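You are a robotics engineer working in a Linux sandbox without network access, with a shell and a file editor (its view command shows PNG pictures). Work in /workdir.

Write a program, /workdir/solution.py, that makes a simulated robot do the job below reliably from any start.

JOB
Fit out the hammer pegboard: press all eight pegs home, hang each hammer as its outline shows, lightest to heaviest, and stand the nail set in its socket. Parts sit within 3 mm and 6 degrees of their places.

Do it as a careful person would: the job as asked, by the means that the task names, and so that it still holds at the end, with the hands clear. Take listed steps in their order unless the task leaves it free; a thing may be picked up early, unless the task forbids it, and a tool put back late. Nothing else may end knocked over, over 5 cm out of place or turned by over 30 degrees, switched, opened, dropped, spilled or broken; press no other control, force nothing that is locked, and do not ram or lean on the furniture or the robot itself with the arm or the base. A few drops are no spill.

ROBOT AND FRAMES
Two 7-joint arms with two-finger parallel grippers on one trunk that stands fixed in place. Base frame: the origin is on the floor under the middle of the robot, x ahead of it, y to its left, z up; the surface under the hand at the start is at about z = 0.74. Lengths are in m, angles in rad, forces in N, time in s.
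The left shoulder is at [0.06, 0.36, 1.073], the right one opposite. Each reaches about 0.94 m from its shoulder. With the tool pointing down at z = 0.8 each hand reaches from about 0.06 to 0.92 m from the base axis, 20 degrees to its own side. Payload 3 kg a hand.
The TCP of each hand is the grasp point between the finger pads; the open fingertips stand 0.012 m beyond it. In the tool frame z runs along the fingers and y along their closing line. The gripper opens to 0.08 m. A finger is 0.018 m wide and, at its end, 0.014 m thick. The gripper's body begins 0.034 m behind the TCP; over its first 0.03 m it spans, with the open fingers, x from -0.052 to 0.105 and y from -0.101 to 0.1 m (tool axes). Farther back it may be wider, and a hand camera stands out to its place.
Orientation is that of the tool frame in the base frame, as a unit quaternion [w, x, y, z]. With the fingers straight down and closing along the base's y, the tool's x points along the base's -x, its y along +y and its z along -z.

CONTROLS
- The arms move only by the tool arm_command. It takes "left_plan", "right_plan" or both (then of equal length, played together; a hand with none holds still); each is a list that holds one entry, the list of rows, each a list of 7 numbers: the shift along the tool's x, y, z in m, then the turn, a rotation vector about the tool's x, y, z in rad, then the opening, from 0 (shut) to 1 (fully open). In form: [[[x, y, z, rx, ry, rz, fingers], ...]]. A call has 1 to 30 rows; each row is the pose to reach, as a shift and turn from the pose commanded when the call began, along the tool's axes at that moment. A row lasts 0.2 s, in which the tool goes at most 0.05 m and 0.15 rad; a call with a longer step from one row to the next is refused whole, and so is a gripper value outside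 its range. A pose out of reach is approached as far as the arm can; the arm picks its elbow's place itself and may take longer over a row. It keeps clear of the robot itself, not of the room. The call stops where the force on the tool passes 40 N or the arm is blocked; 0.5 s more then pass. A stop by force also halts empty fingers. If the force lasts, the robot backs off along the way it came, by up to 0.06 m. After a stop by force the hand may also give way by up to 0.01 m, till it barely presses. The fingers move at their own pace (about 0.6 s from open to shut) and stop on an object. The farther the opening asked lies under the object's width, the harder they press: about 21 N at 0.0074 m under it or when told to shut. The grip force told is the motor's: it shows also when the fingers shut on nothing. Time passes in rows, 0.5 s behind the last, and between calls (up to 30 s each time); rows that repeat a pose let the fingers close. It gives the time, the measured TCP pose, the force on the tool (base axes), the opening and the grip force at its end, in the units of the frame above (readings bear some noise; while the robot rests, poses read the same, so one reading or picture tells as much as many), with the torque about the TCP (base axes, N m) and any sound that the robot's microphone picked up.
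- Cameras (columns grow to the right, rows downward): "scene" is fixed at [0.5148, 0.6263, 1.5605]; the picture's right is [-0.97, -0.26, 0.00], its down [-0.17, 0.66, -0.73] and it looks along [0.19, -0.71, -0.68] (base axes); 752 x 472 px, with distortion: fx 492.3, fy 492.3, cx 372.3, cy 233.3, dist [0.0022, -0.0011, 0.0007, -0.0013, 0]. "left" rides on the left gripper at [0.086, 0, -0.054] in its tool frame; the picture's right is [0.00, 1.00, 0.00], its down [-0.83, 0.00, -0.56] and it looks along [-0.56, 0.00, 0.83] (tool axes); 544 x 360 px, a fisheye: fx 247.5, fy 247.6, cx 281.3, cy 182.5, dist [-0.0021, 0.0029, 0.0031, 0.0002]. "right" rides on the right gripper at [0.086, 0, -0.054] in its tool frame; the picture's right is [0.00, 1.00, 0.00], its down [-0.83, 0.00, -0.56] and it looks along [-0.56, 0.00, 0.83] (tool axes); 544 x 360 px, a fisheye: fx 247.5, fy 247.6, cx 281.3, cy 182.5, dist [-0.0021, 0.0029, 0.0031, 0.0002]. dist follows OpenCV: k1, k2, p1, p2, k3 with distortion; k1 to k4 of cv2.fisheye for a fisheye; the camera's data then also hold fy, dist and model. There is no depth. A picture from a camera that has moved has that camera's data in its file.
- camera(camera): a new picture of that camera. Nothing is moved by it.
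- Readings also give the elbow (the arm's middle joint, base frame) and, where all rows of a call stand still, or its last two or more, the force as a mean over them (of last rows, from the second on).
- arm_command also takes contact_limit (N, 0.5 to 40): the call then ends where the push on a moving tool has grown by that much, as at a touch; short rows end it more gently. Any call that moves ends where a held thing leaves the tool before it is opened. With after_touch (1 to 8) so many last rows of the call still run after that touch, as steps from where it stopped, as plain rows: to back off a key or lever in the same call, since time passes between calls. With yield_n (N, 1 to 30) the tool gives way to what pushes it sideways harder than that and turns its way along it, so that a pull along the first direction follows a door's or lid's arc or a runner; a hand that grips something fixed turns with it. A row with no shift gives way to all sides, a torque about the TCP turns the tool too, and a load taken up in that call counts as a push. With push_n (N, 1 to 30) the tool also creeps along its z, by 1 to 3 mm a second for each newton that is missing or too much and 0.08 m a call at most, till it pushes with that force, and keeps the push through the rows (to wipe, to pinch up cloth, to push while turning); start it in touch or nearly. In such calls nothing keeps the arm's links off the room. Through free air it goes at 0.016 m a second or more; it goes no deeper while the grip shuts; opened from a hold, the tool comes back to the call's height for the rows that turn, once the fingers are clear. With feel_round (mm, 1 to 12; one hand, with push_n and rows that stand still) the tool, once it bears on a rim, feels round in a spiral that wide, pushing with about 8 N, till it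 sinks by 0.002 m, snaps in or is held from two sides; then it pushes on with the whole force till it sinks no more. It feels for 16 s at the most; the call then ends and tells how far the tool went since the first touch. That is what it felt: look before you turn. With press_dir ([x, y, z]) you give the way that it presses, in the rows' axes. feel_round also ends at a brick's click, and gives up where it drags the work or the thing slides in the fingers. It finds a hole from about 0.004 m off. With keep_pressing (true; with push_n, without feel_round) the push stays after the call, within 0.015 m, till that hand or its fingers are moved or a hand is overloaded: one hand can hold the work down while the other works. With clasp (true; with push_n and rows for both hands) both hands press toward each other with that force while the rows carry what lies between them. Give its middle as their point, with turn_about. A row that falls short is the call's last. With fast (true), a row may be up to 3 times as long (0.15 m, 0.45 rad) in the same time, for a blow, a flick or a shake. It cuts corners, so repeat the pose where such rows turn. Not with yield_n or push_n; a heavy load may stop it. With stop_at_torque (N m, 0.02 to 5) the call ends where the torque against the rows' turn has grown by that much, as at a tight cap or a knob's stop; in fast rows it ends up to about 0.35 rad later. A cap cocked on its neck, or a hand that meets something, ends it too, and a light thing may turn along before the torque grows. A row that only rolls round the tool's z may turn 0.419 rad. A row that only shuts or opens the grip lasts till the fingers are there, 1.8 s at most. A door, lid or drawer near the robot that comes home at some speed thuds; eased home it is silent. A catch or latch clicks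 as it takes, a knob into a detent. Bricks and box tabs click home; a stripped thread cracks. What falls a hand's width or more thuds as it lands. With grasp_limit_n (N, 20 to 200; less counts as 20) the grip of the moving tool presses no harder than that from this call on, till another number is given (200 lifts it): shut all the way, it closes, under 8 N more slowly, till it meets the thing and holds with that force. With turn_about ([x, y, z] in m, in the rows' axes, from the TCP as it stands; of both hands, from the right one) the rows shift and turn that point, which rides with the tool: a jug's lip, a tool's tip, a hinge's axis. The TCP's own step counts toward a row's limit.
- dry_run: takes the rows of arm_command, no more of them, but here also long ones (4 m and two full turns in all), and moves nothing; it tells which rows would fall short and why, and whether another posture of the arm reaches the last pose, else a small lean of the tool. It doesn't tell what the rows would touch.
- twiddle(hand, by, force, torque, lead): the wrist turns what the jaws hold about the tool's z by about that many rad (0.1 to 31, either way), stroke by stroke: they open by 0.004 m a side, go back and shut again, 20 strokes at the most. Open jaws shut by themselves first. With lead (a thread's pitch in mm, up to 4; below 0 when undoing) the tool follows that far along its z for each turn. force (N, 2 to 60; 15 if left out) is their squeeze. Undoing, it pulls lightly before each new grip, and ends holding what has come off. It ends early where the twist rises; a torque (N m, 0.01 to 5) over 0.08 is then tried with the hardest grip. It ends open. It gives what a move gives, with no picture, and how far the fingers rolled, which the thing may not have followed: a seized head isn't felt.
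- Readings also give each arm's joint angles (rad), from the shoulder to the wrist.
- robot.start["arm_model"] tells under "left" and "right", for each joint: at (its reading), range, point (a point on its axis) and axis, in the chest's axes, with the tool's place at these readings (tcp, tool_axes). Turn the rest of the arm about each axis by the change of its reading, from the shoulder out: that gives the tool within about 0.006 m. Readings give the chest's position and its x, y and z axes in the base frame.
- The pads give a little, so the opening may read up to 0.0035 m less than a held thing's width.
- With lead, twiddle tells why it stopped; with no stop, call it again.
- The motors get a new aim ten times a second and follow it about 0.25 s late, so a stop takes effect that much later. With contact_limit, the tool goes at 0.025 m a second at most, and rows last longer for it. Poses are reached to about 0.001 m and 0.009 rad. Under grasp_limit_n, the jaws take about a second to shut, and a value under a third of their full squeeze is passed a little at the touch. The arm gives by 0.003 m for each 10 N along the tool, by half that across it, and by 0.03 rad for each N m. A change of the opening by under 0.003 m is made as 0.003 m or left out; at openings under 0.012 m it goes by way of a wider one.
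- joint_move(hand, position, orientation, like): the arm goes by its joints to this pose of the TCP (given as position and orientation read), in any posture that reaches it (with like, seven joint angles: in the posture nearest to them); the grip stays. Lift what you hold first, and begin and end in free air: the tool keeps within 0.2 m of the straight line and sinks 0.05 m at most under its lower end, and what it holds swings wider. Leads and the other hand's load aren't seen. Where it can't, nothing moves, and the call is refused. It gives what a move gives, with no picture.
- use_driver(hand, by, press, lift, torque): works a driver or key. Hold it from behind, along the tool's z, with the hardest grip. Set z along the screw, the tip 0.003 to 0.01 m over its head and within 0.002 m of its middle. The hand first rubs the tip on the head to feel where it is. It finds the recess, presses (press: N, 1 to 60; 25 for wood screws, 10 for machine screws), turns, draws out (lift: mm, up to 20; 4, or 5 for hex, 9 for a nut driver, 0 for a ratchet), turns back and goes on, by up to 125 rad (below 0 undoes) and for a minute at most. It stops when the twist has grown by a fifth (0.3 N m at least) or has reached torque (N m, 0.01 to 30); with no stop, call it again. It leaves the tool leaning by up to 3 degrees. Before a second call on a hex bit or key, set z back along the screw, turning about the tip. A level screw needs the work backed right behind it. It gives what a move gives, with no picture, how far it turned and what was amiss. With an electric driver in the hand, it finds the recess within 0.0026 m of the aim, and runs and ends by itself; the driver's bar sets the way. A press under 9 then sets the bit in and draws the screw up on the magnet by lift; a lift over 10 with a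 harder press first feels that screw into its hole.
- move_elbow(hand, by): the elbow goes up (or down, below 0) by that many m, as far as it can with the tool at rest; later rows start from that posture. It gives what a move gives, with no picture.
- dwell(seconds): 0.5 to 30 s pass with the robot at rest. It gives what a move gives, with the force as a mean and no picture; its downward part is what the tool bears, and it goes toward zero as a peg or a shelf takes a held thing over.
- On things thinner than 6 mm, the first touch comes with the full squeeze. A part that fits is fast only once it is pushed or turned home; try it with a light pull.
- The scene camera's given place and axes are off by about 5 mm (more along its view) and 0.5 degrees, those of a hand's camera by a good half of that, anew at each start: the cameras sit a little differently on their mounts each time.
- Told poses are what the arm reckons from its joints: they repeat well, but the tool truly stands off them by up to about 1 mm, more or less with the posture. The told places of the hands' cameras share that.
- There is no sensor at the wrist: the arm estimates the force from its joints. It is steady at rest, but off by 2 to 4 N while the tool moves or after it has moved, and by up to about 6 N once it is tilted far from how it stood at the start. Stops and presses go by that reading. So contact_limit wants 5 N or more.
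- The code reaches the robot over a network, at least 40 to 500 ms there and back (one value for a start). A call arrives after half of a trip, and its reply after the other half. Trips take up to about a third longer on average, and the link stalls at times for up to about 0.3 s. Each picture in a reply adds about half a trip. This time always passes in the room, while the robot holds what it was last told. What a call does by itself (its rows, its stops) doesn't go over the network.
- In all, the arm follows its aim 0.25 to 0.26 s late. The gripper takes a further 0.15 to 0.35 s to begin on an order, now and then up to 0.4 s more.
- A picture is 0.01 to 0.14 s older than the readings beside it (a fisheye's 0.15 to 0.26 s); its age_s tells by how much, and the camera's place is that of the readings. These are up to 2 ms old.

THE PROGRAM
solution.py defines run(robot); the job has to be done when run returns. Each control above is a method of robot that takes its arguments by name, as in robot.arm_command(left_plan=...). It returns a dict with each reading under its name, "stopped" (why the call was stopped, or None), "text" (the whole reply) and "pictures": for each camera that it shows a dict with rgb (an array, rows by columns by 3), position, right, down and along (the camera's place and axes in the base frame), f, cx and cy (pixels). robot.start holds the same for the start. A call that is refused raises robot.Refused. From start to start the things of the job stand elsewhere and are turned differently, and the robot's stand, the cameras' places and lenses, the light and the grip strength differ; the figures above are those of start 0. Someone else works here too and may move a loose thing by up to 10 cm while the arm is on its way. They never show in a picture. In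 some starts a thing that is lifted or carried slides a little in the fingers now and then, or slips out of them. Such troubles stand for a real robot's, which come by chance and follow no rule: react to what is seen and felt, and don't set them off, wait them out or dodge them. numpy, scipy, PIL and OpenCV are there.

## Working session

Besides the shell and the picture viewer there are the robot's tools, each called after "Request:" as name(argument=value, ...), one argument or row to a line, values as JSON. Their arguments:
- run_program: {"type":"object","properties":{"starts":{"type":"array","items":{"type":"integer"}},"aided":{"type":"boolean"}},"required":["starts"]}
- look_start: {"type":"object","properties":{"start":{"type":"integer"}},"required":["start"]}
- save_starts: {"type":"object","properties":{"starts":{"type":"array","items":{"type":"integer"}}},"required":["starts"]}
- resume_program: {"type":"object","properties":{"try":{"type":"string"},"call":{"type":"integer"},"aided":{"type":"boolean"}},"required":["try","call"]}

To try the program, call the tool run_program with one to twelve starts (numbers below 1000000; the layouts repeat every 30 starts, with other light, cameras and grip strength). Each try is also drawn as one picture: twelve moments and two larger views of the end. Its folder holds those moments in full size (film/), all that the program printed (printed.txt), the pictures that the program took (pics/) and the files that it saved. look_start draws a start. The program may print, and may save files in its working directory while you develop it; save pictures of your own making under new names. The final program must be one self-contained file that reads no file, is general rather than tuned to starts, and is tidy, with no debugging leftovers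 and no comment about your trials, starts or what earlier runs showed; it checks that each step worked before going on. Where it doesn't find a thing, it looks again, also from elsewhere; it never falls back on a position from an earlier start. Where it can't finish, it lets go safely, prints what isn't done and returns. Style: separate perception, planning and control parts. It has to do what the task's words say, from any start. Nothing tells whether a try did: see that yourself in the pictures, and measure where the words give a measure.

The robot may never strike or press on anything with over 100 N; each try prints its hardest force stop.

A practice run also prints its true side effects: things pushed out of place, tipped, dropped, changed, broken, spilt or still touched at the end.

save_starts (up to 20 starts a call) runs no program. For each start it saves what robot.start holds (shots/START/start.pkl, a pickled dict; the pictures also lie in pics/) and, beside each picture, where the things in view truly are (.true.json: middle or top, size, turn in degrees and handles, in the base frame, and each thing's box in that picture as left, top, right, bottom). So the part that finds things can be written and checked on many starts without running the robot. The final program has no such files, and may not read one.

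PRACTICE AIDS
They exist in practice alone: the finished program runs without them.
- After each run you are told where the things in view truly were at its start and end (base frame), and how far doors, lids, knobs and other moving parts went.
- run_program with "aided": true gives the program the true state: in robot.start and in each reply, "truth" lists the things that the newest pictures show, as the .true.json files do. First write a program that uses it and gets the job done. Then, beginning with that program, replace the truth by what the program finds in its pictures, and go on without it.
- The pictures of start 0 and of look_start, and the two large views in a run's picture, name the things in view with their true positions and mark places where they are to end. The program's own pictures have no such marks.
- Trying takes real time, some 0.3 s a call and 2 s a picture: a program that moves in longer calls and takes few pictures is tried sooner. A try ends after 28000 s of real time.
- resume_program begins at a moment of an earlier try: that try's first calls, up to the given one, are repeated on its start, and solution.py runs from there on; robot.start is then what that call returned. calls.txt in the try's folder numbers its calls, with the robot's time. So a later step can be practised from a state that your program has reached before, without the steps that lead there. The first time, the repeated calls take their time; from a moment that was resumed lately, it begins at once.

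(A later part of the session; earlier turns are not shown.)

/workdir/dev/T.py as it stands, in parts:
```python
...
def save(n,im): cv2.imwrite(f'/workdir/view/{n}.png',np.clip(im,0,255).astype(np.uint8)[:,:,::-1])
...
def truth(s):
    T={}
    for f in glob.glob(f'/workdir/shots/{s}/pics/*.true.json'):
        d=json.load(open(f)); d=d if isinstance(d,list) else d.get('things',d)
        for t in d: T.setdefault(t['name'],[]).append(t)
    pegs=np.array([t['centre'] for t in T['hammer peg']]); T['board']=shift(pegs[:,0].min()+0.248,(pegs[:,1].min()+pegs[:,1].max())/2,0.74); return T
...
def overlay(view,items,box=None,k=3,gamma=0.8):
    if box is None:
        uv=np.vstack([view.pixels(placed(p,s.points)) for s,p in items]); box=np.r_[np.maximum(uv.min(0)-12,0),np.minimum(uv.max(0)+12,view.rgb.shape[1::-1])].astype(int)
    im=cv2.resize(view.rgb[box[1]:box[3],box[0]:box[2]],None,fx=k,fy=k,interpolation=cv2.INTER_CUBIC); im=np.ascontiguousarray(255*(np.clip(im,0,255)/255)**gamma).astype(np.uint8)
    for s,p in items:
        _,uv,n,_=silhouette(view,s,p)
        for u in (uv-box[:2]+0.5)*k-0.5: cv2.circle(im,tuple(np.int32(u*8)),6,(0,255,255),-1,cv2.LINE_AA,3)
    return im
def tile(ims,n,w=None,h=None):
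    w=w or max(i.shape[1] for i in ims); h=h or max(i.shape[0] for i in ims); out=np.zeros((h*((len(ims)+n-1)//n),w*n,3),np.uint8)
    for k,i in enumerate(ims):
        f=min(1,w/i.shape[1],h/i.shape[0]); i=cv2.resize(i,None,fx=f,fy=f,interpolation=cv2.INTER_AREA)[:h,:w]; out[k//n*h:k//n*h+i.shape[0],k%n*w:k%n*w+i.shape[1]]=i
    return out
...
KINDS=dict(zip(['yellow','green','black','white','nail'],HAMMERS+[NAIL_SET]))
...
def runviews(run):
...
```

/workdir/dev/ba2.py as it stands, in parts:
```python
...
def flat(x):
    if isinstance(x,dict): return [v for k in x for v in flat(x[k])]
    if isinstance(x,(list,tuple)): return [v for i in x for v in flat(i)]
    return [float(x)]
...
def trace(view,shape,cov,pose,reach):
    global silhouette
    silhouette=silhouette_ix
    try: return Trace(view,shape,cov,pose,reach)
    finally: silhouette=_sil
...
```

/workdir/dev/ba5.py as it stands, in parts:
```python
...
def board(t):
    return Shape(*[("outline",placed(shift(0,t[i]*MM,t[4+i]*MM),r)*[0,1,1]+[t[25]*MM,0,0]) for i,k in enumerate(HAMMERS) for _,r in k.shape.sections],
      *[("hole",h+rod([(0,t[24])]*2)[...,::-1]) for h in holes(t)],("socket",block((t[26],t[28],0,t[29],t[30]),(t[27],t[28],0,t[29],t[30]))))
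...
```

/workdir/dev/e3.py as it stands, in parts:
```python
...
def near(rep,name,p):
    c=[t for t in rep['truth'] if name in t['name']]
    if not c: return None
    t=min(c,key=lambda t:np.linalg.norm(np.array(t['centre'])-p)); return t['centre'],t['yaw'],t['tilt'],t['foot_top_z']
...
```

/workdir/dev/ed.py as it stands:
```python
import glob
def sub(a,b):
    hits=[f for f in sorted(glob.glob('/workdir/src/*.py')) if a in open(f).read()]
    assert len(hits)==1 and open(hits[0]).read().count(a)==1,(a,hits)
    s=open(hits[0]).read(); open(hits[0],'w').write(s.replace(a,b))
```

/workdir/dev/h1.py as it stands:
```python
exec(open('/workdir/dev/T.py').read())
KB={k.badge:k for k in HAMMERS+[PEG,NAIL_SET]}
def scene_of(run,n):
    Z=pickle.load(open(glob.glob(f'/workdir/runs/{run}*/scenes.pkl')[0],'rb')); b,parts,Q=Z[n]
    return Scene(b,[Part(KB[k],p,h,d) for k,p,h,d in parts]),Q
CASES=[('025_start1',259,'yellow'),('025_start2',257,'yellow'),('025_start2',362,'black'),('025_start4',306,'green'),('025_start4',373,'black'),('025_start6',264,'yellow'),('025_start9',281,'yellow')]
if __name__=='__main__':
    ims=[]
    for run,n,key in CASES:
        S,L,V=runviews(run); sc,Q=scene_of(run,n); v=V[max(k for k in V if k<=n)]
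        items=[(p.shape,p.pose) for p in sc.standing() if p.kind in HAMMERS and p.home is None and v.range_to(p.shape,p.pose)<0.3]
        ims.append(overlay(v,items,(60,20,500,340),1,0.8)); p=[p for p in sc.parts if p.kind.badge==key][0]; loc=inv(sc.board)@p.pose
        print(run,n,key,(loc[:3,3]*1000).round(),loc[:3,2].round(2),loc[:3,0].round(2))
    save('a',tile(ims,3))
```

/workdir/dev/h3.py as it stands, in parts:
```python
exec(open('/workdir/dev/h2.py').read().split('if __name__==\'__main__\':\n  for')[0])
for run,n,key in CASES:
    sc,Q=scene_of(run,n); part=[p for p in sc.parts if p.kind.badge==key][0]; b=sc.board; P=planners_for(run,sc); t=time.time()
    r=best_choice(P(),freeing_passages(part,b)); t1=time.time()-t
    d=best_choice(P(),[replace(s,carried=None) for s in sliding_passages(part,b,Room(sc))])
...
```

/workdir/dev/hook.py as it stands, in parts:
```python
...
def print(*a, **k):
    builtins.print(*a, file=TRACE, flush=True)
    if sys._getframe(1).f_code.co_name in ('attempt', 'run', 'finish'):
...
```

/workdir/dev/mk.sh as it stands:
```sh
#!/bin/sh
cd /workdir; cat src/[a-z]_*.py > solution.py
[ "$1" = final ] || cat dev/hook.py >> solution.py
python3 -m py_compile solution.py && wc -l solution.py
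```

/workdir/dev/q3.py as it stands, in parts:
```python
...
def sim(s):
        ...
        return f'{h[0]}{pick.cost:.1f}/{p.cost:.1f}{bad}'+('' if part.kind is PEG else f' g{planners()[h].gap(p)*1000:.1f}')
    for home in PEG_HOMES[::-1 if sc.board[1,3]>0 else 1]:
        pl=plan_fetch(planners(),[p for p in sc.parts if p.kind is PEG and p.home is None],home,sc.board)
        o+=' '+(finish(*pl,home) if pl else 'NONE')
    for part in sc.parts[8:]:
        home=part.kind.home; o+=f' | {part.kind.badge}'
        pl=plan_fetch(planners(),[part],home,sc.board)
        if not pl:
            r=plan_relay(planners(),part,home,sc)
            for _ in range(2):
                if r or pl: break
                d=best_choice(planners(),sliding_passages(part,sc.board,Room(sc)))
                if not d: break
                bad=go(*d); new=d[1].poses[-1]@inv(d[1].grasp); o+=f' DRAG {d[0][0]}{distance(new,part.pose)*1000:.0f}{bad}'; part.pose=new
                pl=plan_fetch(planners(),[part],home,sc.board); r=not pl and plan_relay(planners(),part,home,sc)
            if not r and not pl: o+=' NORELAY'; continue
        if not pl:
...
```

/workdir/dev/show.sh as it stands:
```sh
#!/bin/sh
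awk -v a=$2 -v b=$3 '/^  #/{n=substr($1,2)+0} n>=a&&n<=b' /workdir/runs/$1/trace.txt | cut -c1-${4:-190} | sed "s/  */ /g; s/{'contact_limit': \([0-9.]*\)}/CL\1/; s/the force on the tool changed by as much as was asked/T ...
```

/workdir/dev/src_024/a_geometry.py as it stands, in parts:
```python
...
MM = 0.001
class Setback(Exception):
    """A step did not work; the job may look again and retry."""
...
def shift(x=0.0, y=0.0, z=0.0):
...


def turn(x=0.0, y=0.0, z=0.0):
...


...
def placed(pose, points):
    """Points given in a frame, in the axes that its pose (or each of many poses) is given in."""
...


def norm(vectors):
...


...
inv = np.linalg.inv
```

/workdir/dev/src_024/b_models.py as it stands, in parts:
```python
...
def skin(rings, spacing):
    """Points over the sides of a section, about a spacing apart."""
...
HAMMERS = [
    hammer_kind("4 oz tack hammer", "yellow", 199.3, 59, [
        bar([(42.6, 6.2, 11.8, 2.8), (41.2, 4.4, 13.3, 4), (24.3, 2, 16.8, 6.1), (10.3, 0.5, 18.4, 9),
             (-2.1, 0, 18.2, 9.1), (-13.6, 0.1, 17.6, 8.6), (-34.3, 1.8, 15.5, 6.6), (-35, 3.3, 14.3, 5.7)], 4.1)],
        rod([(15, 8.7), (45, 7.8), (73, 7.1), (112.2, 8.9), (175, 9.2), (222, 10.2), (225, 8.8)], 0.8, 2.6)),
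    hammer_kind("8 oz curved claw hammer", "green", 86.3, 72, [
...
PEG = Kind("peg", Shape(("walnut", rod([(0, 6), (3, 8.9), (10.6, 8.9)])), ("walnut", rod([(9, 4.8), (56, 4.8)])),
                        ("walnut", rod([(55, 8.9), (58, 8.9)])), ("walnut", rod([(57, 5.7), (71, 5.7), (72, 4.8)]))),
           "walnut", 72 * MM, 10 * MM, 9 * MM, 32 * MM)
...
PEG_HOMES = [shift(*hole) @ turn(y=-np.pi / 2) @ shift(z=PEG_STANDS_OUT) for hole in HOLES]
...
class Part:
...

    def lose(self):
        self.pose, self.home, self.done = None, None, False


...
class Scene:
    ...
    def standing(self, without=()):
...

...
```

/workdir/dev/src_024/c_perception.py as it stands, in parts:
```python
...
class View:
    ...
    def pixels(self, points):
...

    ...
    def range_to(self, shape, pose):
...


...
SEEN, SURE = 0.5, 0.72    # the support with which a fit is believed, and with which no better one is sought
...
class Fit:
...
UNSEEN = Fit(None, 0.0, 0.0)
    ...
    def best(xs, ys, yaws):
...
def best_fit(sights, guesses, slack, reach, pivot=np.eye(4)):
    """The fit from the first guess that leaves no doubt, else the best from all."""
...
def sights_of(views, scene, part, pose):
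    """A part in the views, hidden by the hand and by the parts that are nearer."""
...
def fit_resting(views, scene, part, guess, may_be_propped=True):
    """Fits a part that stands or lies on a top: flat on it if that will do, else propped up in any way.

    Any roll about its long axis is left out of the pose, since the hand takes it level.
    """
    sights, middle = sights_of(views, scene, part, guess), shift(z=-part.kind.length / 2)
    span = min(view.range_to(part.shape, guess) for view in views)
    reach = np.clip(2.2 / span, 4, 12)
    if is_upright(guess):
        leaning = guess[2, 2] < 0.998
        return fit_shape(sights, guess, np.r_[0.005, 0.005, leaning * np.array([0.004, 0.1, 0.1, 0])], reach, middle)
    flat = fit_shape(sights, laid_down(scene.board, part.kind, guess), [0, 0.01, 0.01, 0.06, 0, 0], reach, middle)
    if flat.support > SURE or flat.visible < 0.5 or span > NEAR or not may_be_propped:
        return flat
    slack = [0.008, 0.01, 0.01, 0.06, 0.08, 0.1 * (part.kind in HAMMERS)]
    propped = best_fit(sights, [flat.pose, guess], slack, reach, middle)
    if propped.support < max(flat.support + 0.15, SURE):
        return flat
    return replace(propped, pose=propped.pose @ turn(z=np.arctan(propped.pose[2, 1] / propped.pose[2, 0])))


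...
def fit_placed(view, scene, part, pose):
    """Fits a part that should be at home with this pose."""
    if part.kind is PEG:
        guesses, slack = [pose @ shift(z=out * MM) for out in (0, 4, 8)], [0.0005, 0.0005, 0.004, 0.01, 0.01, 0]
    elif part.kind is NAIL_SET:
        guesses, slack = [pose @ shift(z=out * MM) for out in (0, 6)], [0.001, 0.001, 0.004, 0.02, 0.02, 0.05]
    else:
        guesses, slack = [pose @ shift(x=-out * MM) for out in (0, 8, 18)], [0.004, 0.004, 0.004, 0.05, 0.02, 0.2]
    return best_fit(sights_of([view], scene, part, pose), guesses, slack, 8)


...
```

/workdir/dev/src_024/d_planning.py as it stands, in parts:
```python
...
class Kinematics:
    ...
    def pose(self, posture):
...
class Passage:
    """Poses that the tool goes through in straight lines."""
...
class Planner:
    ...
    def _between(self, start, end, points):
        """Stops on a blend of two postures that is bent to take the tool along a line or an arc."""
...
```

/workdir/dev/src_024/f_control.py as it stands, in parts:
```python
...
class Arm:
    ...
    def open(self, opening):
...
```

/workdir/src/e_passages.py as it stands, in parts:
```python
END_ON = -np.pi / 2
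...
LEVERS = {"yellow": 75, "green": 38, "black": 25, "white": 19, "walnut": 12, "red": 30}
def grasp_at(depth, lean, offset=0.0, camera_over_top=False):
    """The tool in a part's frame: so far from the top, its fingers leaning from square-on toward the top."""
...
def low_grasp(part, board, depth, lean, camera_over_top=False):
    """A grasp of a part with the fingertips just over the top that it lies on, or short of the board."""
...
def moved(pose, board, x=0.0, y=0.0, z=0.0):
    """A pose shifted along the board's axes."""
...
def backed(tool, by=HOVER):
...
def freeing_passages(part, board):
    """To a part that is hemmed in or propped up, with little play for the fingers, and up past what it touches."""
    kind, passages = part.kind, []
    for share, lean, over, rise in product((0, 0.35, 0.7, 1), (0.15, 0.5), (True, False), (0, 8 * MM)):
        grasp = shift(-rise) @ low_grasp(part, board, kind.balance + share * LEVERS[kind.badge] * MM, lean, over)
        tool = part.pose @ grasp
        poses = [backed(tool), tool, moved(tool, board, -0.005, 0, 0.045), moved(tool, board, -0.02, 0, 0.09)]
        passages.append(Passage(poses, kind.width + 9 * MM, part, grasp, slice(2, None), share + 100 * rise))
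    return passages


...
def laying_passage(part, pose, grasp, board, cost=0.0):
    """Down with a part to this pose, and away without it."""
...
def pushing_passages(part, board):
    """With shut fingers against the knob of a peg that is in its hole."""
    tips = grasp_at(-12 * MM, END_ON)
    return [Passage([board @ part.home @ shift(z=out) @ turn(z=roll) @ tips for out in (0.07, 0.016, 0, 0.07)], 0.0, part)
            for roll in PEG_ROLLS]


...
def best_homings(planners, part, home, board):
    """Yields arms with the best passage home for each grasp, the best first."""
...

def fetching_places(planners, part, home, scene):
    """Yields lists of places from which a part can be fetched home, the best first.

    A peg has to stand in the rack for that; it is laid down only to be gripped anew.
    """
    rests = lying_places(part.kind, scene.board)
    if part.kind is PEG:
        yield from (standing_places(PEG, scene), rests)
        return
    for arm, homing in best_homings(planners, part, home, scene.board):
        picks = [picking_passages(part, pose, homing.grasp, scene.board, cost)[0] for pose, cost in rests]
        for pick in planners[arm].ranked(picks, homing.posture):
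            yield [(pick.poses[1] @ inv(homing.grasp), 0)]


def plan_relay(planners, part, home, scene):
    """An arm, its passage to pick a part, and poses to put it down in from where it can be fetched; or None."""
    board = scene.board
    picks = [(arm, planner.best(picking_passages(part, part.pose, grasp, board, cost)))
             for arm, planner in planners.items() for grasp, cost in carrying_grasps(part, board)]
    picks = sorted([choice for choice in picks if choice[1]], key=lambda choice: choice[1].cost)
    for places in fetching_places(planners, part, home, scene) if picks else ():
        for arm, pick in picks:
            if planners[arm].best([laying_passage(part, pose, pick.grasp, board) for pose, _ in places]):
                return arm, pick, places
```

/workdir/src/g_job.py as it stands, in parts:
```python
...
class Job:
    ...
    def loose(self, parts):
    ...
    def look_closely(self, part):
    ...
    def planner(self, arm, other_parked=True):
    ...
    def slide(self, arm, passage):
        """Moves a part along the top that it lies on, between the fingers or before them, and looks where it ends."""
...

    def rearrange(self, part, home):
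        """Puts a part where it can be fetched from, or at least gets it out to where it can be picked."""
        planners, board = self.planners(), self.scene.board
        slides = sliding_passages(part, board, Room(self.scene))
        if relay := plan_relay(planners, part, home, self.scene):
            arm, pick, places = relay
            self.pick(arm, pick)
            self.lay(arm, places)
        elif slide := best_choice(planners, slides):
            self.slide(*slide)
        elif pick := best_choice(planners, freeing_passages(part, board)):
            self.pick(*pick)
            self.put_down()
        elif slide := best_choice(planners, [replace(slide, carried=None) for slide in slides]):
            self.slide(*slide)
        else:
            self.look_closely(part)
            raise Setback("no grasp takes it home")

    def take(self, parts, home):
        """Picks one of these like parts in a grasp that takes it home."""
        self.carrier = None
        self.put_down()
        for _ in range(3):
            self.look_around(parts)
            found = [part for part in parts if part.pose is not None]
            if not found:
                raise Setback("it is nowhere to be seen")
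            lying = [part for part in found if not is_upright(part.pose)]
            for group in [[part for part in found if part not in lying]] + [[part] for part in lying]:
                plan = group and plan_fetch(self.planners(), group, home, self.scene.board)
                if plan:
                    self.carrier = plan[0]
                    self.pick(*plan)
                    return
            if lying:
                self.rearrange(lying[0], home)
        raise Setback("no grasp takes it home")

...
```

```bash
cd /workdir && export OMP_NUM_THREADS=1; grep -n 'yellow\|ye ' runs/026_start1/trace.txt | sed -n 5,16p | cut -c1-170; echo; dev/show.sh 026_start4 370 434 170 | grep -v 'joint' | grep -v fit_board | grep -v '^seen $'| cut -c1-140; cat > /tmp/v.py <<'E'
exec(open('/workdir/dev/h1.py').read().split("if __name__")[0])
S,L,V=runviews('026_start4'); ims=[]
for n in (400,407,430):
    sc,Q=scene_of('026_start4',n); v=V[max(k for k in V if k<=n)]
    items=[(p.shape,p.pose) for p in sc.standing() if p.kind in HAMMERS and p.home is None and v.range_to(p.shape,p.pose)<0.3]
    ims.append(overlay(v,items,(60,20,500,340),1,0.8))
save('a',tile(ims,3))
E
python3 /tmp/v.py
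```

```text
31:search_resting yellow s=0.68 v=1.00 w=0.61 err [-0.7  2.2  1.5] truth [ 663. -177.  748.] yaw -100.0 tilt 90 (1.0s)
32:seen ['wa 1.00/1.00', 'ye 0.69/1.00', 'wh 0.91/0.12']
61:seen ['wa 0.85/1.00', 'ye 0.80/1.00', 'wh 0.94/0.65']
90:seen ['wa 0.86/1.00', 'ye 0.75/0.54', 'wh 0.86/0.71']
118:seen ['wa 0.86/1.00', 'ye 0.77/1.00', 'wh 0.89/0.89']
145:seen ['wa 0.84/1.00', 'ye 0.82/0.41', 'wh 0.87/0.83']
178:seen ['wa 0.85/1.00', 'ye 0.81/0.76', 'wh 0.88/0.93']
208:seen ['wa 0.99/1.00', 'ye 0.78/1.00', 'gr 0.87/0.12', 'wh 0.91/0.80']
241:seen ['wa 0.96/1.00', 'ye 0.73/0.95', 'wh 0.91/0.98']
243:update yellow [ 20.8 -17.5  -5.7   0.4  -0.1   0.2] err [ -7.1 -15.7 -19.4] truth [ 663. -177.  748.] yaw -100.0 tilt 90
279:search_resting yellow s=0.96 v=1.00 w=0.93 err [ 0.3 -1.1  1.5] truth [ 663. -177.  748.] yaw -100.0 tilt 90 (0.9s)
280:seen ['ye 0.32/1.00', 'gr 0.72/0.20', 're 0.00/0.00']

12 oz straight claw hammer: it slipped out of the fingers
search_resting black s=0.28 v=1.00 w=0.25 err [ 161.4 -232.9 7.4] truth [593. 214. 757.] yaw -89.0 tilt 86 (1.9s)
update black LOST 
search_resting black s=0.96 v=0.75 w=0.94 err [-0.2 0.5 -1.9] truth [593. 214. 757.] yaw -89.0 tilt 86 (1.7s)
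update black FOUND err [-0.2 0.5 -1.9] truth [593. 214. 757.] yaw -89.0 tilt 86
plan_fetch None (0.8s)
plan_relay None (1.1s)
best_choice None (1.0s)
best_choice None (0.8s)
best_choice left cost 7.88 (0.9s)
 #384 t=719 arm_c l [634.1 284.2 906.8] F[-0.9, 0.6, 0.1] o19.0 
seen ['bl 0.95/0.51', 'wh 0.97/0.23']
update black [-1. 0.1 0.1 0.1 0.2 -0. ] err [-0.3 0.9 -0.3] truth [593. 214. 757.] yaw -89.0 tilt 86
gap 6.3
 #389 t=725 arm_c l [692.7 299.6 788.3] F[0.6, 0.5, 0.8] o19.0 CL15 
 #390 t=730 arm_c l [693. 299.2 753.4] F[0.7, 0.2, 1.3] o19.0 CL9.0 
 #391 t=733 arm_c l [677.2 262.3 753.7] F[2.3, 4.0, 1.6] o19.0 CL9.0 
 #392 t=736 arm_c l [677.4 262.9 823.8] F[0.1, -0.1, -1.4] o19.0 
search_resting black s=0.73 v=0.77 w=0.49 err [17.6 0.3 -6.3] truth [579. 188. 757.] yaw -95.0 tilt 85 (2.1s)
seen ['bl 0.24/0.86']
update black [15.2 0.1 17.9 4.7 3.4 -0.5] err [17.6 0.3 -6.3] truth [579. 188. 757.] yaw -95.0 tilt 85
plan_fetch None (0.8s)
plan_relay None (1.2s)
best_choice None (1.0s)
best_choice left cost 7.81 (0.9s)
search_resting black s=0.61 v=0.22 w=0.31 err [154.1 -32.4 -5.9] truth [579. 188. 757.] yaw -95.0 tilt 85 (1.9s)
search_resting white s=0.83 v=0.50 w=0.74 err [ 0.9 1. -0.5] truth [743. 154. 753.] yaw -92.0 tilt 89 (1.3s)
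seen ['bl 0.33/0.58', 'wh 0.34/0.62']
update black [ 1.2 -22.8 138. -1. 0. 0. ] err [154.1 -32.4 -5.9] truth [579. 188. 757.] yaw -95.0 tilt 85
update white [ 0. 3.7 -2. -8.2 0. 0.2] err [ 0.9 1. -0.5] truth [743. 154. 753.] yaw -92.0 tilt 89
12 oz straight claw hammer: things lie otherwise than they did
plan_fetch None (0.8s)
plan_relay None (0.7s)
best_choice None (3.5s)
best_choice None (0.7s)
best_choice None (3.5s)
seen ['bl 0.32/0.18', 'wh 0.80/0.90']
update black [ 0. 0. 0. -0. -0. 0.] err [154.1 -32.4 -5.9] truth [579. 188. 757.] yaw -95.0 tilt 85
12 oz straight claw hammer: no grasp takes it home
plan_fetch None (0.7s)
plan_relay None (0.7s)
best_choice None (3.6s)
best_choice None (0.7s)
best_choice None (3.6s)
search_resting black s=0.33 v=0.98 w=0.31 err [237.3 -10.7 -6. ] truth [579. 188. 757.] yaw -95.0 tilt 85 (2.1s)
seen ['bl 0.36/0.24', 'wh 0.75/1.00']
update black LOST 
12 oz straight claw hammer: no grasp takes it home
search_resting black s=0.51 v=0.93 w=0.35 err [ 65.1 -24.6 -6.1] truth [579. 188. 757.] yaw -95.0 tilt 85 (1.7s)
seen ['re 0.91/1.00']
update black FOUND err [ 65.1 -24.6 -6.1] truth [579. 188. 757.] yaw -95.0 tilt 85
plan_fetch None (0.8s)
plan_relay None (1.5s)
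best_choice None (1.9s)
best_choice right cost 0.88 (0.6s)
 #414 t=802 arm_c r [ 638.5 -343.4 911.3] F[0.7, 0.6, 2.5] o28.5 
search_resting black s=0.55 v=0.48 w=0.48 err [ 1.7 1.8 -6.3] truth [579. 188. 757.] yaw -95.0 tilt 85 (1.6s)
seen ['bl 0.21/0.39', 'wh 0.73/0.18']
update black [ -1.7 -37. -187.6 169.4 0. -1.6] err [ 1.7 1.8 -6.3] truth [579. 188. 757.] yaw -95.0 tilt 85
12 oz straight claw hammer: things lie otherwise than they did
plan_fetch None (0.8s)
plan_relay None (1.3s)
best_choice None (1.0s)
best_choice None (0.8s)
best_choice None (0.9s)
seen ['bl 0.76/0.92']
update black [-0. 2.6 -1.5 -1.3 -0. 0. ] err [ 0.2 1.6 -6.4] truth [579. 188. 757.] yaw -95.0 tilt 85
12 oz straight claw hammer: no grasp takes it home
plan_fetch None (0.7s)
plan_relay None (1.2s)
best_choice None (0.8s)
best_choice None (0.9s)
best_choice None (0.8s)
seen ['bl 0.81/0.82']
update black [-0. -5.6 1.6 2. 0. 0. ] err [ 1.8 0.4 -6.3] truth [579. 188. 757.] yaw -95.0 tilt 85
12 oz straight claw hammer: no grasp takes it home
plan_fetch None (0.7s)
plan_relay None (1.3s)
best_choice None (1.0s)
best_choice None (0.9s)
seen ['bl 0.77/0.91']
update black [ 0. -1.4 -1. 0.5 -0. -0. ] err [ 0.7 0.1 -6.3] truth [579. 188. 757.] yaw -95.0 tilt 85
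12 oz straight claw hammer: no grasp takes it home
plan_fetch None (0.8s)
plan_relay None (1.2s)
best_choice None (0.9s)
best_choice None (0.8s)
seen ['bl 0.76/0.88']
update black [-0. 3.9 -1.1 -1.4 0. -0. ] err [-0.2 1. -6.3] truth [579. 188. 757.] yaw -95.0 tilt 85
12 oz straight claw hammer: no grasp takes it home
plan_fetch None (0.9s)
plan_relay None (1.1s)
best_choice None (0.9s)
best_choice None (0.8s)
best_choice None (0.9s)
```

View /workdir/view/a.png

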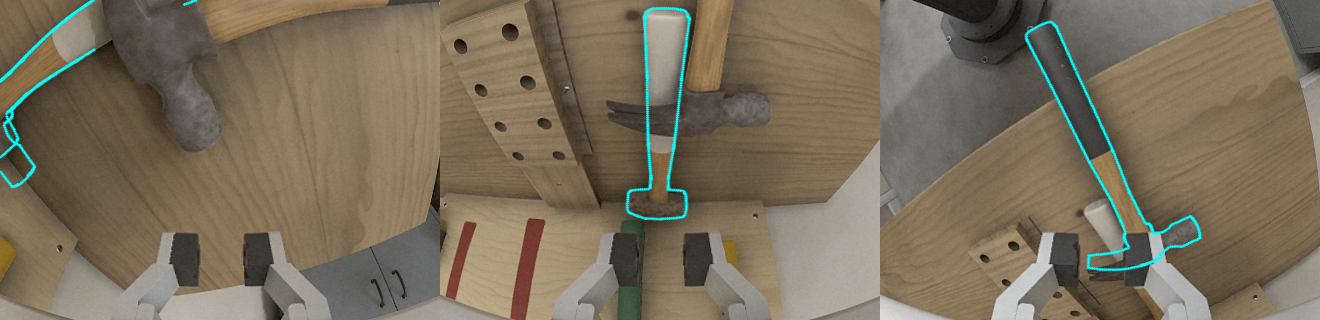

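```bash
cd /workdir && export OMP_NUM_THREADS=1 && cat > dev/h4.py <<'E'
exec(open('/workdir/dev/T.py').read())
import re
def one(d):
    run=d.split('/')[-1]; S,L,V=runviews(run); n=0; out=[]; board=None
    for l in open(d+'/trace.txt'):
        if m:=re.match(r'  #(\d+)',l): n=int(m[1])
        if m:=re.match(r'fit_board .*\[ *(\S+) +(\S+) +(\S+) *\] yaw (\S+)',l): board=shift(*np.array(m.groups()[:3],float)/1000)@turn(z=np.radians(float(m[4])))
        if (m:=re.match(r'fit_placed (white|yellow) s=(\S+)',l)):
            v=V[min(k for k in V if k>n)]; kind=KINDS[m[1]]
            parts=[Part(PEG,board@h,h,True) for h in PEG_HOMES]; part=Part(kind,board@kind.home,kind.home); sc=Scene(board,parts+[part])
            a=fit_placed(v,sc,part,part.pose)
            G=[part.pose@shift(x=-o*MM,y=y*MM)@turn(z=np.pi) for o in (0,8) for y in (0,)]
            f=best_fit(sights_of([v],sc,part,part.pose),G,[0.004,0.004,0.004,0.05,0.02,0.2],8)
            out.append(f'{m[1][0]}{a.support:.2f}/{f.support:.2f}')
    return run+' '+' '.join(out)
from multiprocessing import Pool
with Pool(2) as P: print('\n'.join(P.map(one,sorted(glob.glob('/workdir/runs/02[046]*')))))
E
python3 dev/h4.py
```

```text
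020_start13506 y0.97/0.81 w0.99/0.78 y0.99/0.85 w0.98/0.86
020_start14622 y0.98/0.76 w0.99/0.82 y0.99/0.86 w0.97/0.85
020_start15735 y1.00/0.78 w0.99/0.77 y0.89/0.89 w0.95/0.85
020_start16850 y0.93/0.75 w0.98/0.77 y0.97/0.86 w0.97/0.86 y0.98/0.87 w0.98/0.87
020_start17961 y0.99/0.83 w0.98/0.76 w0.98/0.82 y0.99/0.86 w0.93/0.80 y0.98/0.83 w0.94/0.79
020_start19072 y0.99/0.81 w0.91/0.78 y0.99/0.86 w0.96/0.85
020_start20183 y0.98/0.89 w0.97/0.76 y0.97/0.85 w0.95/0.82
020_start21294 y0.99/0.86 w0.92/0.73 y1.00/0.86 w0.85/0.77
020_start22405 y0.94/0.77 w0.98/0.76 y1.00/0.85 w0.97/0.85
020_start23517 y0.95/0.75 w0.99/0.76 y0.96/0.85 w0.93/0.83
020_start24628 y0.97/0.80 w0.99/0.78 y0.99/0.86 w0.95/0.83
020_start25739 y0.99/0.83 w0.99/0.77 y0.98/0.85 w0.96/0.87
024_start16850 y0.99/0.81 w1.00/0.79 y0.97/0.86 w0.97/0.86
024_start17961 y1.00/0.81 w0.99/0.78 y0.99/0.85 w0.94/0.84
024_start30014 y0.98/0.83 w0.91/0.72 y0.97/0.87 w0.84/0.80
024_start31015 y0.97/0.82 w0.96/0.76 y0.99/0.88 w0.97/0.85
024_start32056 y0.99/0.89 w0.96/0.79 y1.00/0.88 w0.94/0.85
024_start33107 y0.98/0.81 w0.94/0.76 y0.99/0.84 w0.92/0.83
024_start34128 y0.97/0.78 w0.98/0.79 w0.91/0.73 y0.98/0.85 w0.92/0.77
024_start35149 y0.95/0.78 w0.97/0.74 y0.99/0.85 w0.95/0.82
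024_start36200 y0.98/0.80 w0.97/0.78 y0.97/0.85 w0.97/0.86
024_start37222 y0.99/0.84 w0.99/0.79 y0.97/0.84 w0.93/0.83
024_start38274 y0.97/0.81 w0.98/0.80 y0.98/0.85 w0.92/0.83
024_start39295 y0.99/0.80 w0.94/0.77 y1.00/0.88 w0.96/0.84
026_start1 y0.96/0.75 w0.96/0.80 y0.92/0.88 w0.94/0.84
026_start10 y0.98/0.80 w1.00/0.80 y0.95/0.87 w0.97/0.84
026_start2 y0.97/0.79 w0.96/0.76 y0.98/0.86 w0.92/0.83
026_start4 y0.97/0.82 w0.96/0.77 y0.99/0.86 w0.95/0.86 y1.00/0.85 w0.95/0.81
026_start6 y0.97/0.87 w0.77/0.94 y1.00/0.88 w0.84/0.94
026_start9 y0.98/0.83 w0.91/0.74 y0.99/0.86 w0.86/0.77
```

```bash
cd /workdir && export OMP_NUM_THREADS=1 && cat > /tmp/e.py <<'E'
exec(open('/workdir/dev/ed.py').read())
sub('''    for share, lean, over, rise in product((0, 0.35, 0.7, 1), (0.15, 0.5), (True, False), (0, 8 * MM)):
        grasp = shift(-rise) @ low_grasp(part, board, kind.balance + share * LEVERS[kind.badge] * MM, lean, over)
        tool = part.pose @ grasp
        poses = [backed(tool), tool, moved(tool, board, -0.005, 0, 0.045), moved(tool, board, -0.02, 0, 0.09)]
        passages.append(Passage(poses, kind.width + 9 * MM, part, grasp, slice(2, None), share + 100 * rise))
''','''    for share, lean, over in product((0, 0.35, 0.7, 1), (0.15, 0.5), (True, False)):
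        depth = kind.balance + share * LEVERS[kind.badge] * MM
        for cost, grasp in enumerate([low_grasp(part, board, depth, lean, over), grasp_at(depth, lean, 7 * MM, over)]):
            tool = part.pose @ grasp
            poses = [backed(tool), tool, moved(tool, board, -0.005, 0, 0.045), moved(tool, board, -0.02, 0, 0.09)]
            passages.append(Passage(poses, kind.width + 9 * MM, part, grasp, slice(2, None), cost + share))
''')
sub('''    if propped.support < max(flat.support + 0.15, SURE):
''','''    sunken = placed(inv(scene.board) @ propped.pose, part.kind.skin)[:, 2].min() < -8 * MM
    if sunken or propped.support < max(flat.support + 0.15, SURE):
''')
sub('''    """Fits a part that should be at home with this pose."""
''','''    """Fits a part that should be at home with this pose; a hammer may turn out to hang back to front."""
''')
sub('''    return best_fit(sights_of([view], scene, part, pose), guesses, slack, 8)
''','''    sights = sights_of([view], scene, part, pose)
    fit = best_fit(sights, guesses, slack, 8)
    turned = best_fit(sights, guesses @ turn(z=np.pi), slack, 8) if part.kind in HAMMERS else UNSEEN
    return turned if turned.support > max(fit.support + 0.07, SURE) else fit
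''')
sub('''def fetching_places(planners, part, home, scene):''','''def fetching_places(planners, part, scene):''')
sub('''    for arm, homing in best_homings(planners, part, home, scene.board):
        picks = [picking''','''    for arm, homing in best_homings(planners, part, part.kind.home, scene.board):
        picks = [picking''')
sub('def plan_relay(planners, part, home, scene):','def plan_relay(planners, part, scene):')
sub('fetching_places(planners, part, home, scene) if','fetching_places(planners, part, scene) if')
sub('''    def rearrange(self, part, home):
        """Puts a part where it can be fetched from, or at least gets it out to where it can be picked."""
''','''    def rearrange(self, part):
        """Puts a part where it can be fetched from, or at least out to where it can be picked; tells whether it could."""
''')
sub('plan_relay(planners, part, home, self.scene)','plan_relay(planners, part, self.scene)')
sub('''[replace(slide, carried=None) for slide in slides]):
            self.slide(*slide)
        else:
            self.look_closely(part)
            raise Setback("no grasp takes it home")
''','''[replace(slide, carried=None) for slide in slides if slide.grips]):
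            self.slide(*slide)
        else:
            return False
        return True

    def make_fetchable(self, part):
        """Rearranges a part, or else a tool that lies against it, once a near look has borne out that it must be."""
        if self.rearrange(part):
            return
        against = [tool for tool in self.scene.standing([part]) if tool in self.loose(self.tools) and tool.touches(part)]
        if self.setbacks < 2 or not any(self.rearrange(tool) for tool in against):
            self.look_closely(part)
            raise Setback("no grasp takes it home")
''')
sub('''                self.rearrange(lying[0], home)''','''                self.make_fetchable(lying[0])''')
sub('''    def lose(self):''','''    def touches(self, other):
        """Whether there is no room for a finger between the two."""
        spots, others = (placed(part.pose, part.kind.skin[::4]) for part in (self, other))
        return norm(spots[:, None] - others).min() < 0.02

    def lose(self):''')
E
python3 /tmp/e.py; sed -i 's/plan_relay(planners(),part,home,sc)/plan_relay(planners(),part,sc)/g' dev/q3.py dev/z2.py; python3 dev/h3.py; grep -n "home" dev/x_slip.py; dev/show.sh 026_start4 505 545 170 | grep -v 'joint' | grep -v fit_board | grep -v '^seen $'| cut -c1-140
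```

```text
025_start1 259 yellow ('right', np.float64(1.3), array([  -8.,    0., -134.]), np.float64(6.6)) 1.1s ('right', True, array([-67., -16.,   0.]))
025_start2 257 yellow ('left', np.float64(1.3), array([  -9.,    0., -112.]), np.float64(4.6)) 0.9s None
025_start2 362 black None 1.3s ('right', True, array([-69., -11.,   0.]))
025_start4 306 green None 0.8s ('left', True, array([-49.,  -7.,   0.]))
025_start4 373 black ('left', np.float64(2.4), array([ -7.,   0., -63.]), np.float64(1.8)) 0.9s ('left', True, array([-70.,   2.,   0.]))
025_start6 264 yellow None 1.0s ('left', True, array([-69.,  -8.,   0.]))
025_start9 281 yellow ('left', np.float64(0.7), array([ -7.,   0., -59.]), np.float64(3.7)) 0.8s ('right', True, array([-44., -24.,   0.]))
2:# ---------------- experiment: open the fingers on purpose on the way home, then let the job recover ----------------
8:    def take(self, parts, home):
9:        _take(self, parts, home); arm = self.carrier; key = arm.part.kind.badge; count[key] = count.get(key, 0) + 1
 #507 t=996 arm_c r [ 722.6 -334. 798. ] F[1.1, 0.9, 2.1] o34.6 CL15 
 #508 t=1000 arm_c r [ 727.8 -334.1 763.8] F[3.1, 0.9, 2.4] o34.6 CL9.0 
 #509 t=1002 arm_c r [ 727.9 -334.4 763.6] F[2.2, -0.4, 2.1] o10.3 
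 #510 t=1003 arm_c r [ 727. -333.8 773.3] F[2.6, 1.2, -0.4] o10.3 
 #511 t=1004 arm_c r [ 727. -333.9 783.4] F[2.4, 1.7, 0.9] o10.3 
 #512 t=1006 arm_c r [ 727.5 -333.6 843.5] F[1.8, -0.2, 1.2] o10.3 
nail set: it slipped out of the fingers
nail set: the right arm was stopped on its way (stopped (right hand): the held thing left the tool; the commanded pose is now the measured o
search_resting red s=0.00 v=0.00 w=0.00 (0.1s)
seen ['bl 0.25/0.40']
update red LOST 
 #527 t=1029 arm_c r [ 765.5 -266. 894.3] F[1.5, 0.8, 1.4] o0.0 
search_resting red s=0.96 v=1.00 w=0.92 err [-2.3 0.6 3. ] truth [ 785. -371. 745.] yaw -48.0 tilt 89 (0.6s)
update red FOUND err [-2.3 0.6 3. ] truth [ 785. -371. 745.] yaw -48.0 tilt 89
plan_fetch None (0.9s)
plan_relay None (1.8s)
best_choice right cost 3.28 (3.1s)
 #530 t=1039 arm_c r [ 765.4 -266. 894.1] F[1.5, 0.9, 1.3] o11.0 
 #531 t=1040 arm_c r [ 748.6 -266. 912.5] F[0.6, 0.8, 0.7] o11.0 
 #535 t=1045 arm_c r [ 784. -354.7 824.6] F[1.6, 1.9, -1.6] o11.0 
seen ['re 0.97/1.00']
update red [ 0. 0.4 0.2 0.8 -0. -0. ] err [-2.9 1.6 2.9] truth [ 785. -371. 745.] yaw -48.0 tilt 89
gap 2.7
 #538 t=1049 arm_c r [ 793.2 -363. 792. ] F[2.4, 0.9, -0.6] o11.0 CL15 
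 #539 t=1053 arm_c r [ 802.6 -372.9 760.2] F[1.7, 0.6, 0.9] o11.0 CL9.0 
 #540 t=1057 arm_c r [ 774.5 -344.7 760.1] F[1.6, -0.5, -0.7] o11.0 CL9.0 
 #541 t=1059 arm_c r [ 755.5 -324.1 824.3] F[1.5, 1.4, 0.4] o11.0 
 #542 t=1061 arm_c r [ 738.2 -324.2 842.8] F[1.6, 1.3, 0.3] o11.0 
search_resting red s=0.92 v=1.00 w=0.84 err [-1. -1.5 2.8] truth [ 759. -346. 745.] yaw -40.0 tilt 89 (0.5s)
seen ['re 0.42/1.00']
update red [ 0.3 1.2 -1.8 -9.7 -0. -0. ] err [-1. -1.5 2.8] truth [ 759. -346. 745.] yaw -40.0 tilt 89
plan_fetch right red cost 0.65 (0.3s)
```

```bash
cd /workdir && grep -h "slipped" -B3 runs/020_start17961/trace.txt | cut -c1-150 | head -12; python3 - <<'E'
import re,glob,numpy as np
np.set_printoptions(precision=1,suppress=True,linewidth=200)
for key in ('red','yellow','green','black','white','walnut'):
    R=[]
    for f in sorted(glob.glob('/workdir/runs/0[12][0468]_*/trace.txt')):
        if int(f.split('/')[-2][:3])<18: continue
        for m in re.finditer(r'fit_held %s s=(\S+).*?moved \[(.*?)\]'%key,open(f).read()):
            if float(m[1])>0.6: R.append([float(x) for x in m[2].split()])
    R=np.array(R); med=np.median(R,0); d=R-med; out=(abs(d[:,[0,2]]).max(1)>3.5)|(abs(d[:,4])>6)
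    print(key,len(R),'median',med,'std',d[~out].std(0),'outliers',[tuple(r[[0,2,4]].round().astype(int).tolist()) for r in R[out]])
E
```

```text
  #403 t=816 joint r [ 742.4 -320.9  908.3] F[1.2, -4.2, 1.1] o10.6  dq 0.03  
  #404 t=818 joint r [ 752.2 -284.2  946.9] F[0.8, -0.2, 0.2] o10.6  dq 0.01  
  #405 t=820 joint r [ 759.5 -258.8  974.9] F[1.8, 0.3, 1.1] o0.0  dq 0.02 the held thing left the tool ['heard: thud']
nail set: it slipped out of the fingers
red 40 median [0.8 0.  0.8 0.1 1.  0. ] std [1.2 0.1 0.7 0.2 0.8 0. ] outliers []
yellow 67 median [ 1.3 -0.2  0.1 -0.1 -0.4  0.5] std [1.  0.2 0.7 0.1 0.9 1.3] outliers [(2, -4, 0), (1, -5, 2), (5, -3, -8)]
green 58 median [ 0.8 -0.1  0.2 -0.2  0.5  0.2] std [0.9 0.2 0.6 0.2 1.3 1.1] outliers [(4, 6, 11), (0, 9, 0), (4, -25, -7)]
black 56 median [ 0.4  0.   0.6 -0.2  4.   0.1] std [0.8 0.2 0.6 0.4 3.4 1.6] outliers [(-1, 2, 15), (-2, 2, 15), (1, 2, 16), (-2, 1, 12), (0, 2, 15), (-2, 1, 13), (-2, 1, 13), (-1, 2, 14), (0, 2, 15), (0, 3, 16), (1, 3, 15), (2, 2, 17), (-2, 2, 15), (-2, 1, 13), (0, 2, 15), (-1, 2, 15), (0, -5, 3), (-2, 2, 15), (-1, 1, 14)]
white 52 median [ 0.1 -0.1  0.3  0.1  7.5  1. ] std [0.8 0.1 0.7 0.2 2.8 0.6] outliers [(4, 1, 20), (2, -1, -2), (0, 0, 1), (-2, 0, 1), (0, 0, 1), (1, 0, -1), (0, 0, 1), (1, 0, 1), (0, -2, 14), (-1, 0, 2), (1, 0, 1), (0, 2, 15), (-1, -1, 1), (5, 0, -26)]
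walnut 336 median [ 0.4  0.  -0.6 -0.1 -0.1  0. ] std [0.8 0.1 0.8 0.1 0.4 0. ] outliers [(1, -5, -1), (-3, 0, 0)]
```

```bash
cd /workdir && export OMP_NUM_THREADS=1 && cat > /tmp/o1.py <<'E'
exec(open('/workdir/dev/T.py').read())
ims=[]
for run,s in (('024_start36200',10),('023_start11',11),('026_start4',4),('023_start5',5)):
    S,L,V=runviews(run); b=truth(s)['board']
    if s==10: b=shift(0.92,-0.015,0.74)
    tgt=placed(b,(-0.185,-0.369,0.01))
    ok=[k for k in V if (abs(V[k].pixels(tgt[None])[0]-[272,130])<[200,110]).all()]
    c=sorted(ok,key=lambda k:norm(V[k].pose[:3,3]-tgt))
    for k in (c[0],c[-1] if 0 else c[min(2,len(c)-1)]):
        v=V[k]; u=v.pixels(tgt[None])[0].astype(int); r=int(247*0.06/norm(v.pose[:3,3]-tgt))
        im=v.rgb[max(u[1]-r,0):u[1]+r,max(u[0]-r,0):u[0]+r]; ims.append(cv2.resize(im,(300,300),interpolation=cv2.INTER_CUBIC)); print(run,k,(placed(inv(b),v.pose[:3,3])*1000).round())
save('a',tile([np.clip(i,0,255).astype(np.uint8) for i in ims],4))
E
python3 /tmp/o1.py
```

```text
024_start36200 413 [-250. -368.  131.]
024_start36200 438 [-295. -379.  207.]
023_start11 446 [-249. -366.  129.]
023_start11 519 [-253. -485.  163.]
026_start4 551 [-153. -430.  135.]
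026_start4 546 [-229. -376.  214.]
023_start5 451 [-248. -369.  129.]
023_start5 364 [-134. -264.  162.]
```

View /workdir/view/a.png

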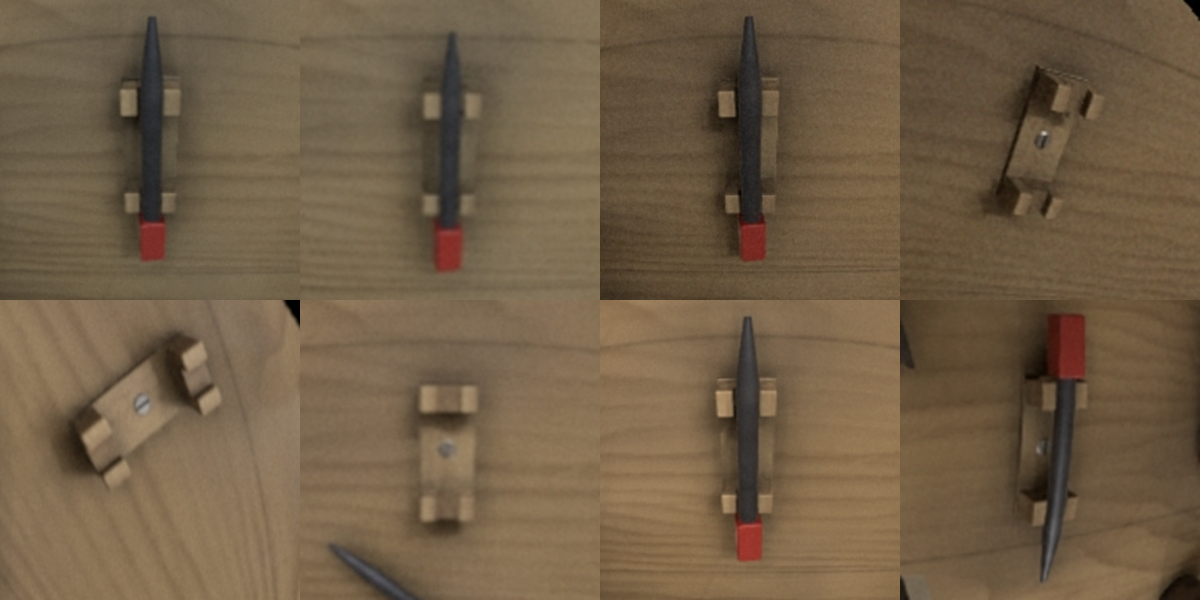

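```bash
cd /workdir && awk 'length>120{print FILENAME":"FNR": "$0}' src/*.py; python3 -m pyflakes --version 2>/dev/null; python3 -m pycodestyle --version 2>/dev/null; cat dev/ed.py
```

```text
src/c_perception.py:213:     points = np.vstack([on, on[np.arange(len(on)) % 7 > 0] + [0, 0.03, 0], on[np.arange(len(on)) % 7 > 0] - [0, 0.03, 0],
src/d_planning.py:51:         return np.concatenate([np.stack(middles, 1), placed(tools, np.outer([-0.12, -0.16, -0.2, -0.245], [0, 0, 1]))], 1)
src/d_planning.py:231:             halves = self._between(start, self.kinematics.zero, points), self._between(self.kinematics.zero, end, points)
src/e_passages.py:118:     """To a lying part, and on with it along the top: if it can be, away from the board and to where the hand has room."""
src/e_passages.py:152:     return [Passage([board @ part.home @ shift(z=out) @ turn(z=roll) @ tips for out in (0.07, 0.016, 0, 0.07)], 0.0, part)
src/g_job.py:209:         """Follows a passage till the fingers are at its part, which it looks at first; gives the poses that are left."""
src/g_job.py:255:         passage = self.planner(arm).best([laying_passage(part, pose, grasp, board, cost + extra) for pose, cost in places
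src/g_job.py:276:         """Puts a part where it can be fetched from, or at least out to where it can be picked; tells whether it could."""
src/g_job.py:298:         against = [tool for tool in self.scene.standing([part]) if tool in self.loose(self.tools) and tool.touches(part)]
src/g_job.py:324:         """Brings one of these parts before its home; gives the arm, the passage there and the board, as seen from near."""
src/g_job.py:344:         """Lets go of a part at its home, draws back and looks how it sits; a part put there often is judged less strictly."""
import glob
def sub(a,b):
    hits=[f for f in sorted(glob.glob('/workdir/src/*.py')) if a in open(f).read()]
    assert len(hits)==1 and open(hits[0]).read().count(a)==1,(a,hits)
    s=open(hits[0]).read(); open(hits[0],'w').write(s.replace(a,b))
```

```bash
cd /workdir && cat > /tmp/e.py <<'E'
exec(open('/workdir/dev/ed.py').read())
sub('''    points = np.vstack([on, on[np.arange(len(on)) % 7 > 0] + [0, 0.03, 0], on[np.arange(len(on)) % 7 > 0] - [0, 0.03, 0],
                        on[::7] + [0, 0, 0.025]])
''','''    heads, handles = on[::7], np.delete(on, np.s_[::7], axis=0)
    points = np.vstack([on, handles + [0, 0.03, 0], handles - [0, 0.03, 0], heads + [0, 0, 0.025]])
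''')
sub('''        return np.concatenate([np.stack(middles, 1), placed(tools, np.outer([-0.12, -0.16, -0.2, -0.245], [0, 0, 1]))], 1)
''','''        behind_hand = placed(tools, np.outer([-0.12, -0.16, -0.2, -0.245], [0, 0, 1]))
        return np.concatenate([np.stack(middles, 1), behind_hand], 1)
''')
sub('''            halves = self._between(start, self.kinematics.zero, points), self._between(self.kinematics.zero, end, points)
            if halves[0] is not None and halves[1] is not None:
                stops = np.vstack([halves[0], halves[1][1:]])
''','''            out = self._between(start, self.kinematics.zero, points)
            back = self._between(self.kinematics.zero, end, points)
            if out is not None and back is not None:
                stops = np.vstack([out, back[1:]])
''')
sub('''"""To a lying part, and on with it along the top: if it can be, away from the board and to where the hand has room."""''',
    '''"""To a lying part, and on with it along the top: best away from the board and to where the hand has room."""''')
sub('''    tips = grasp_at(-12 * MM, END_ON)
    return [Passage([board @ part.home @ shift(z=out) @ turn(z=roll) @ tips for out in (0.07, 0.016, 0, 0.07)], 0.0, part)
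''','''    knob, tips = board @ part.home, grasp_at(-12 * MM, END_ON)
    return [Passage([knob @ shift(z=out) @ turn(z=roll) @ tips for out in (0.07, 0.016, 0, 0.07)], 0.0, part)
''')
sub('''"""Follows a passage till the fingers are at its part, which it looks at first; gives the poses that are left."""''',
    '''"""Looks at a passage's part and follows it till the fingers are there; gives the poses that are left."""''')
sub('''        passage = self.planner(arm).best([laying_passage(part, pose, grasp, board, cost + extra) for pose, cost in places
                                          for grasp, extra in ((arm.grasp, 0), (arm.first_grasp, 2))])
''','''        grasps = (arm.grasp, 0), (arm.first_grasp, 2)
        passage = self.planner(arm).best([laying_passage(part, pose, grasp, board, cost + extra)
                                          for pose, cost in places for grasp, extra in grasps])
''')
sub('''"""Puts a part where it can be fetched from, or at least out to where it can be picked; tells whether it could."""''',
    '''"""Puts a part where it can be fetched from, or at least where it can be picked; tells whether it could."""''')
sub('''        against = [tool for tool in self.scene.standing([part]) if tool in self.loose(self.tools) and tool.touches(part)]
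''','''        against = [tool for tool in self.loose(self.scene.standing([part, *self.pegs])) if tool.touches(part)]
''')
sub('''"""Brings one of these parts before its home; gives the arm, the passage there and the board, as seen from near."""''',
    '''"""Brings one of these parts before its home; gives the arm, the passage there and the board as seen now."""''')
sub('''"""Lets go of a part at its home, draws back and looks how it sits; a part put there often is judged less strictly."""''',
    '''"""Lets go of a part at its home, draws back and looks how it sits, less strictly each time it is put there."""''')
E
python3 /tmp/e.py; awk 'length>120{print FILENAME":"FNR": "$0}' src/*.py; dev/mk.sh
```

```text
1951 solution.py
```

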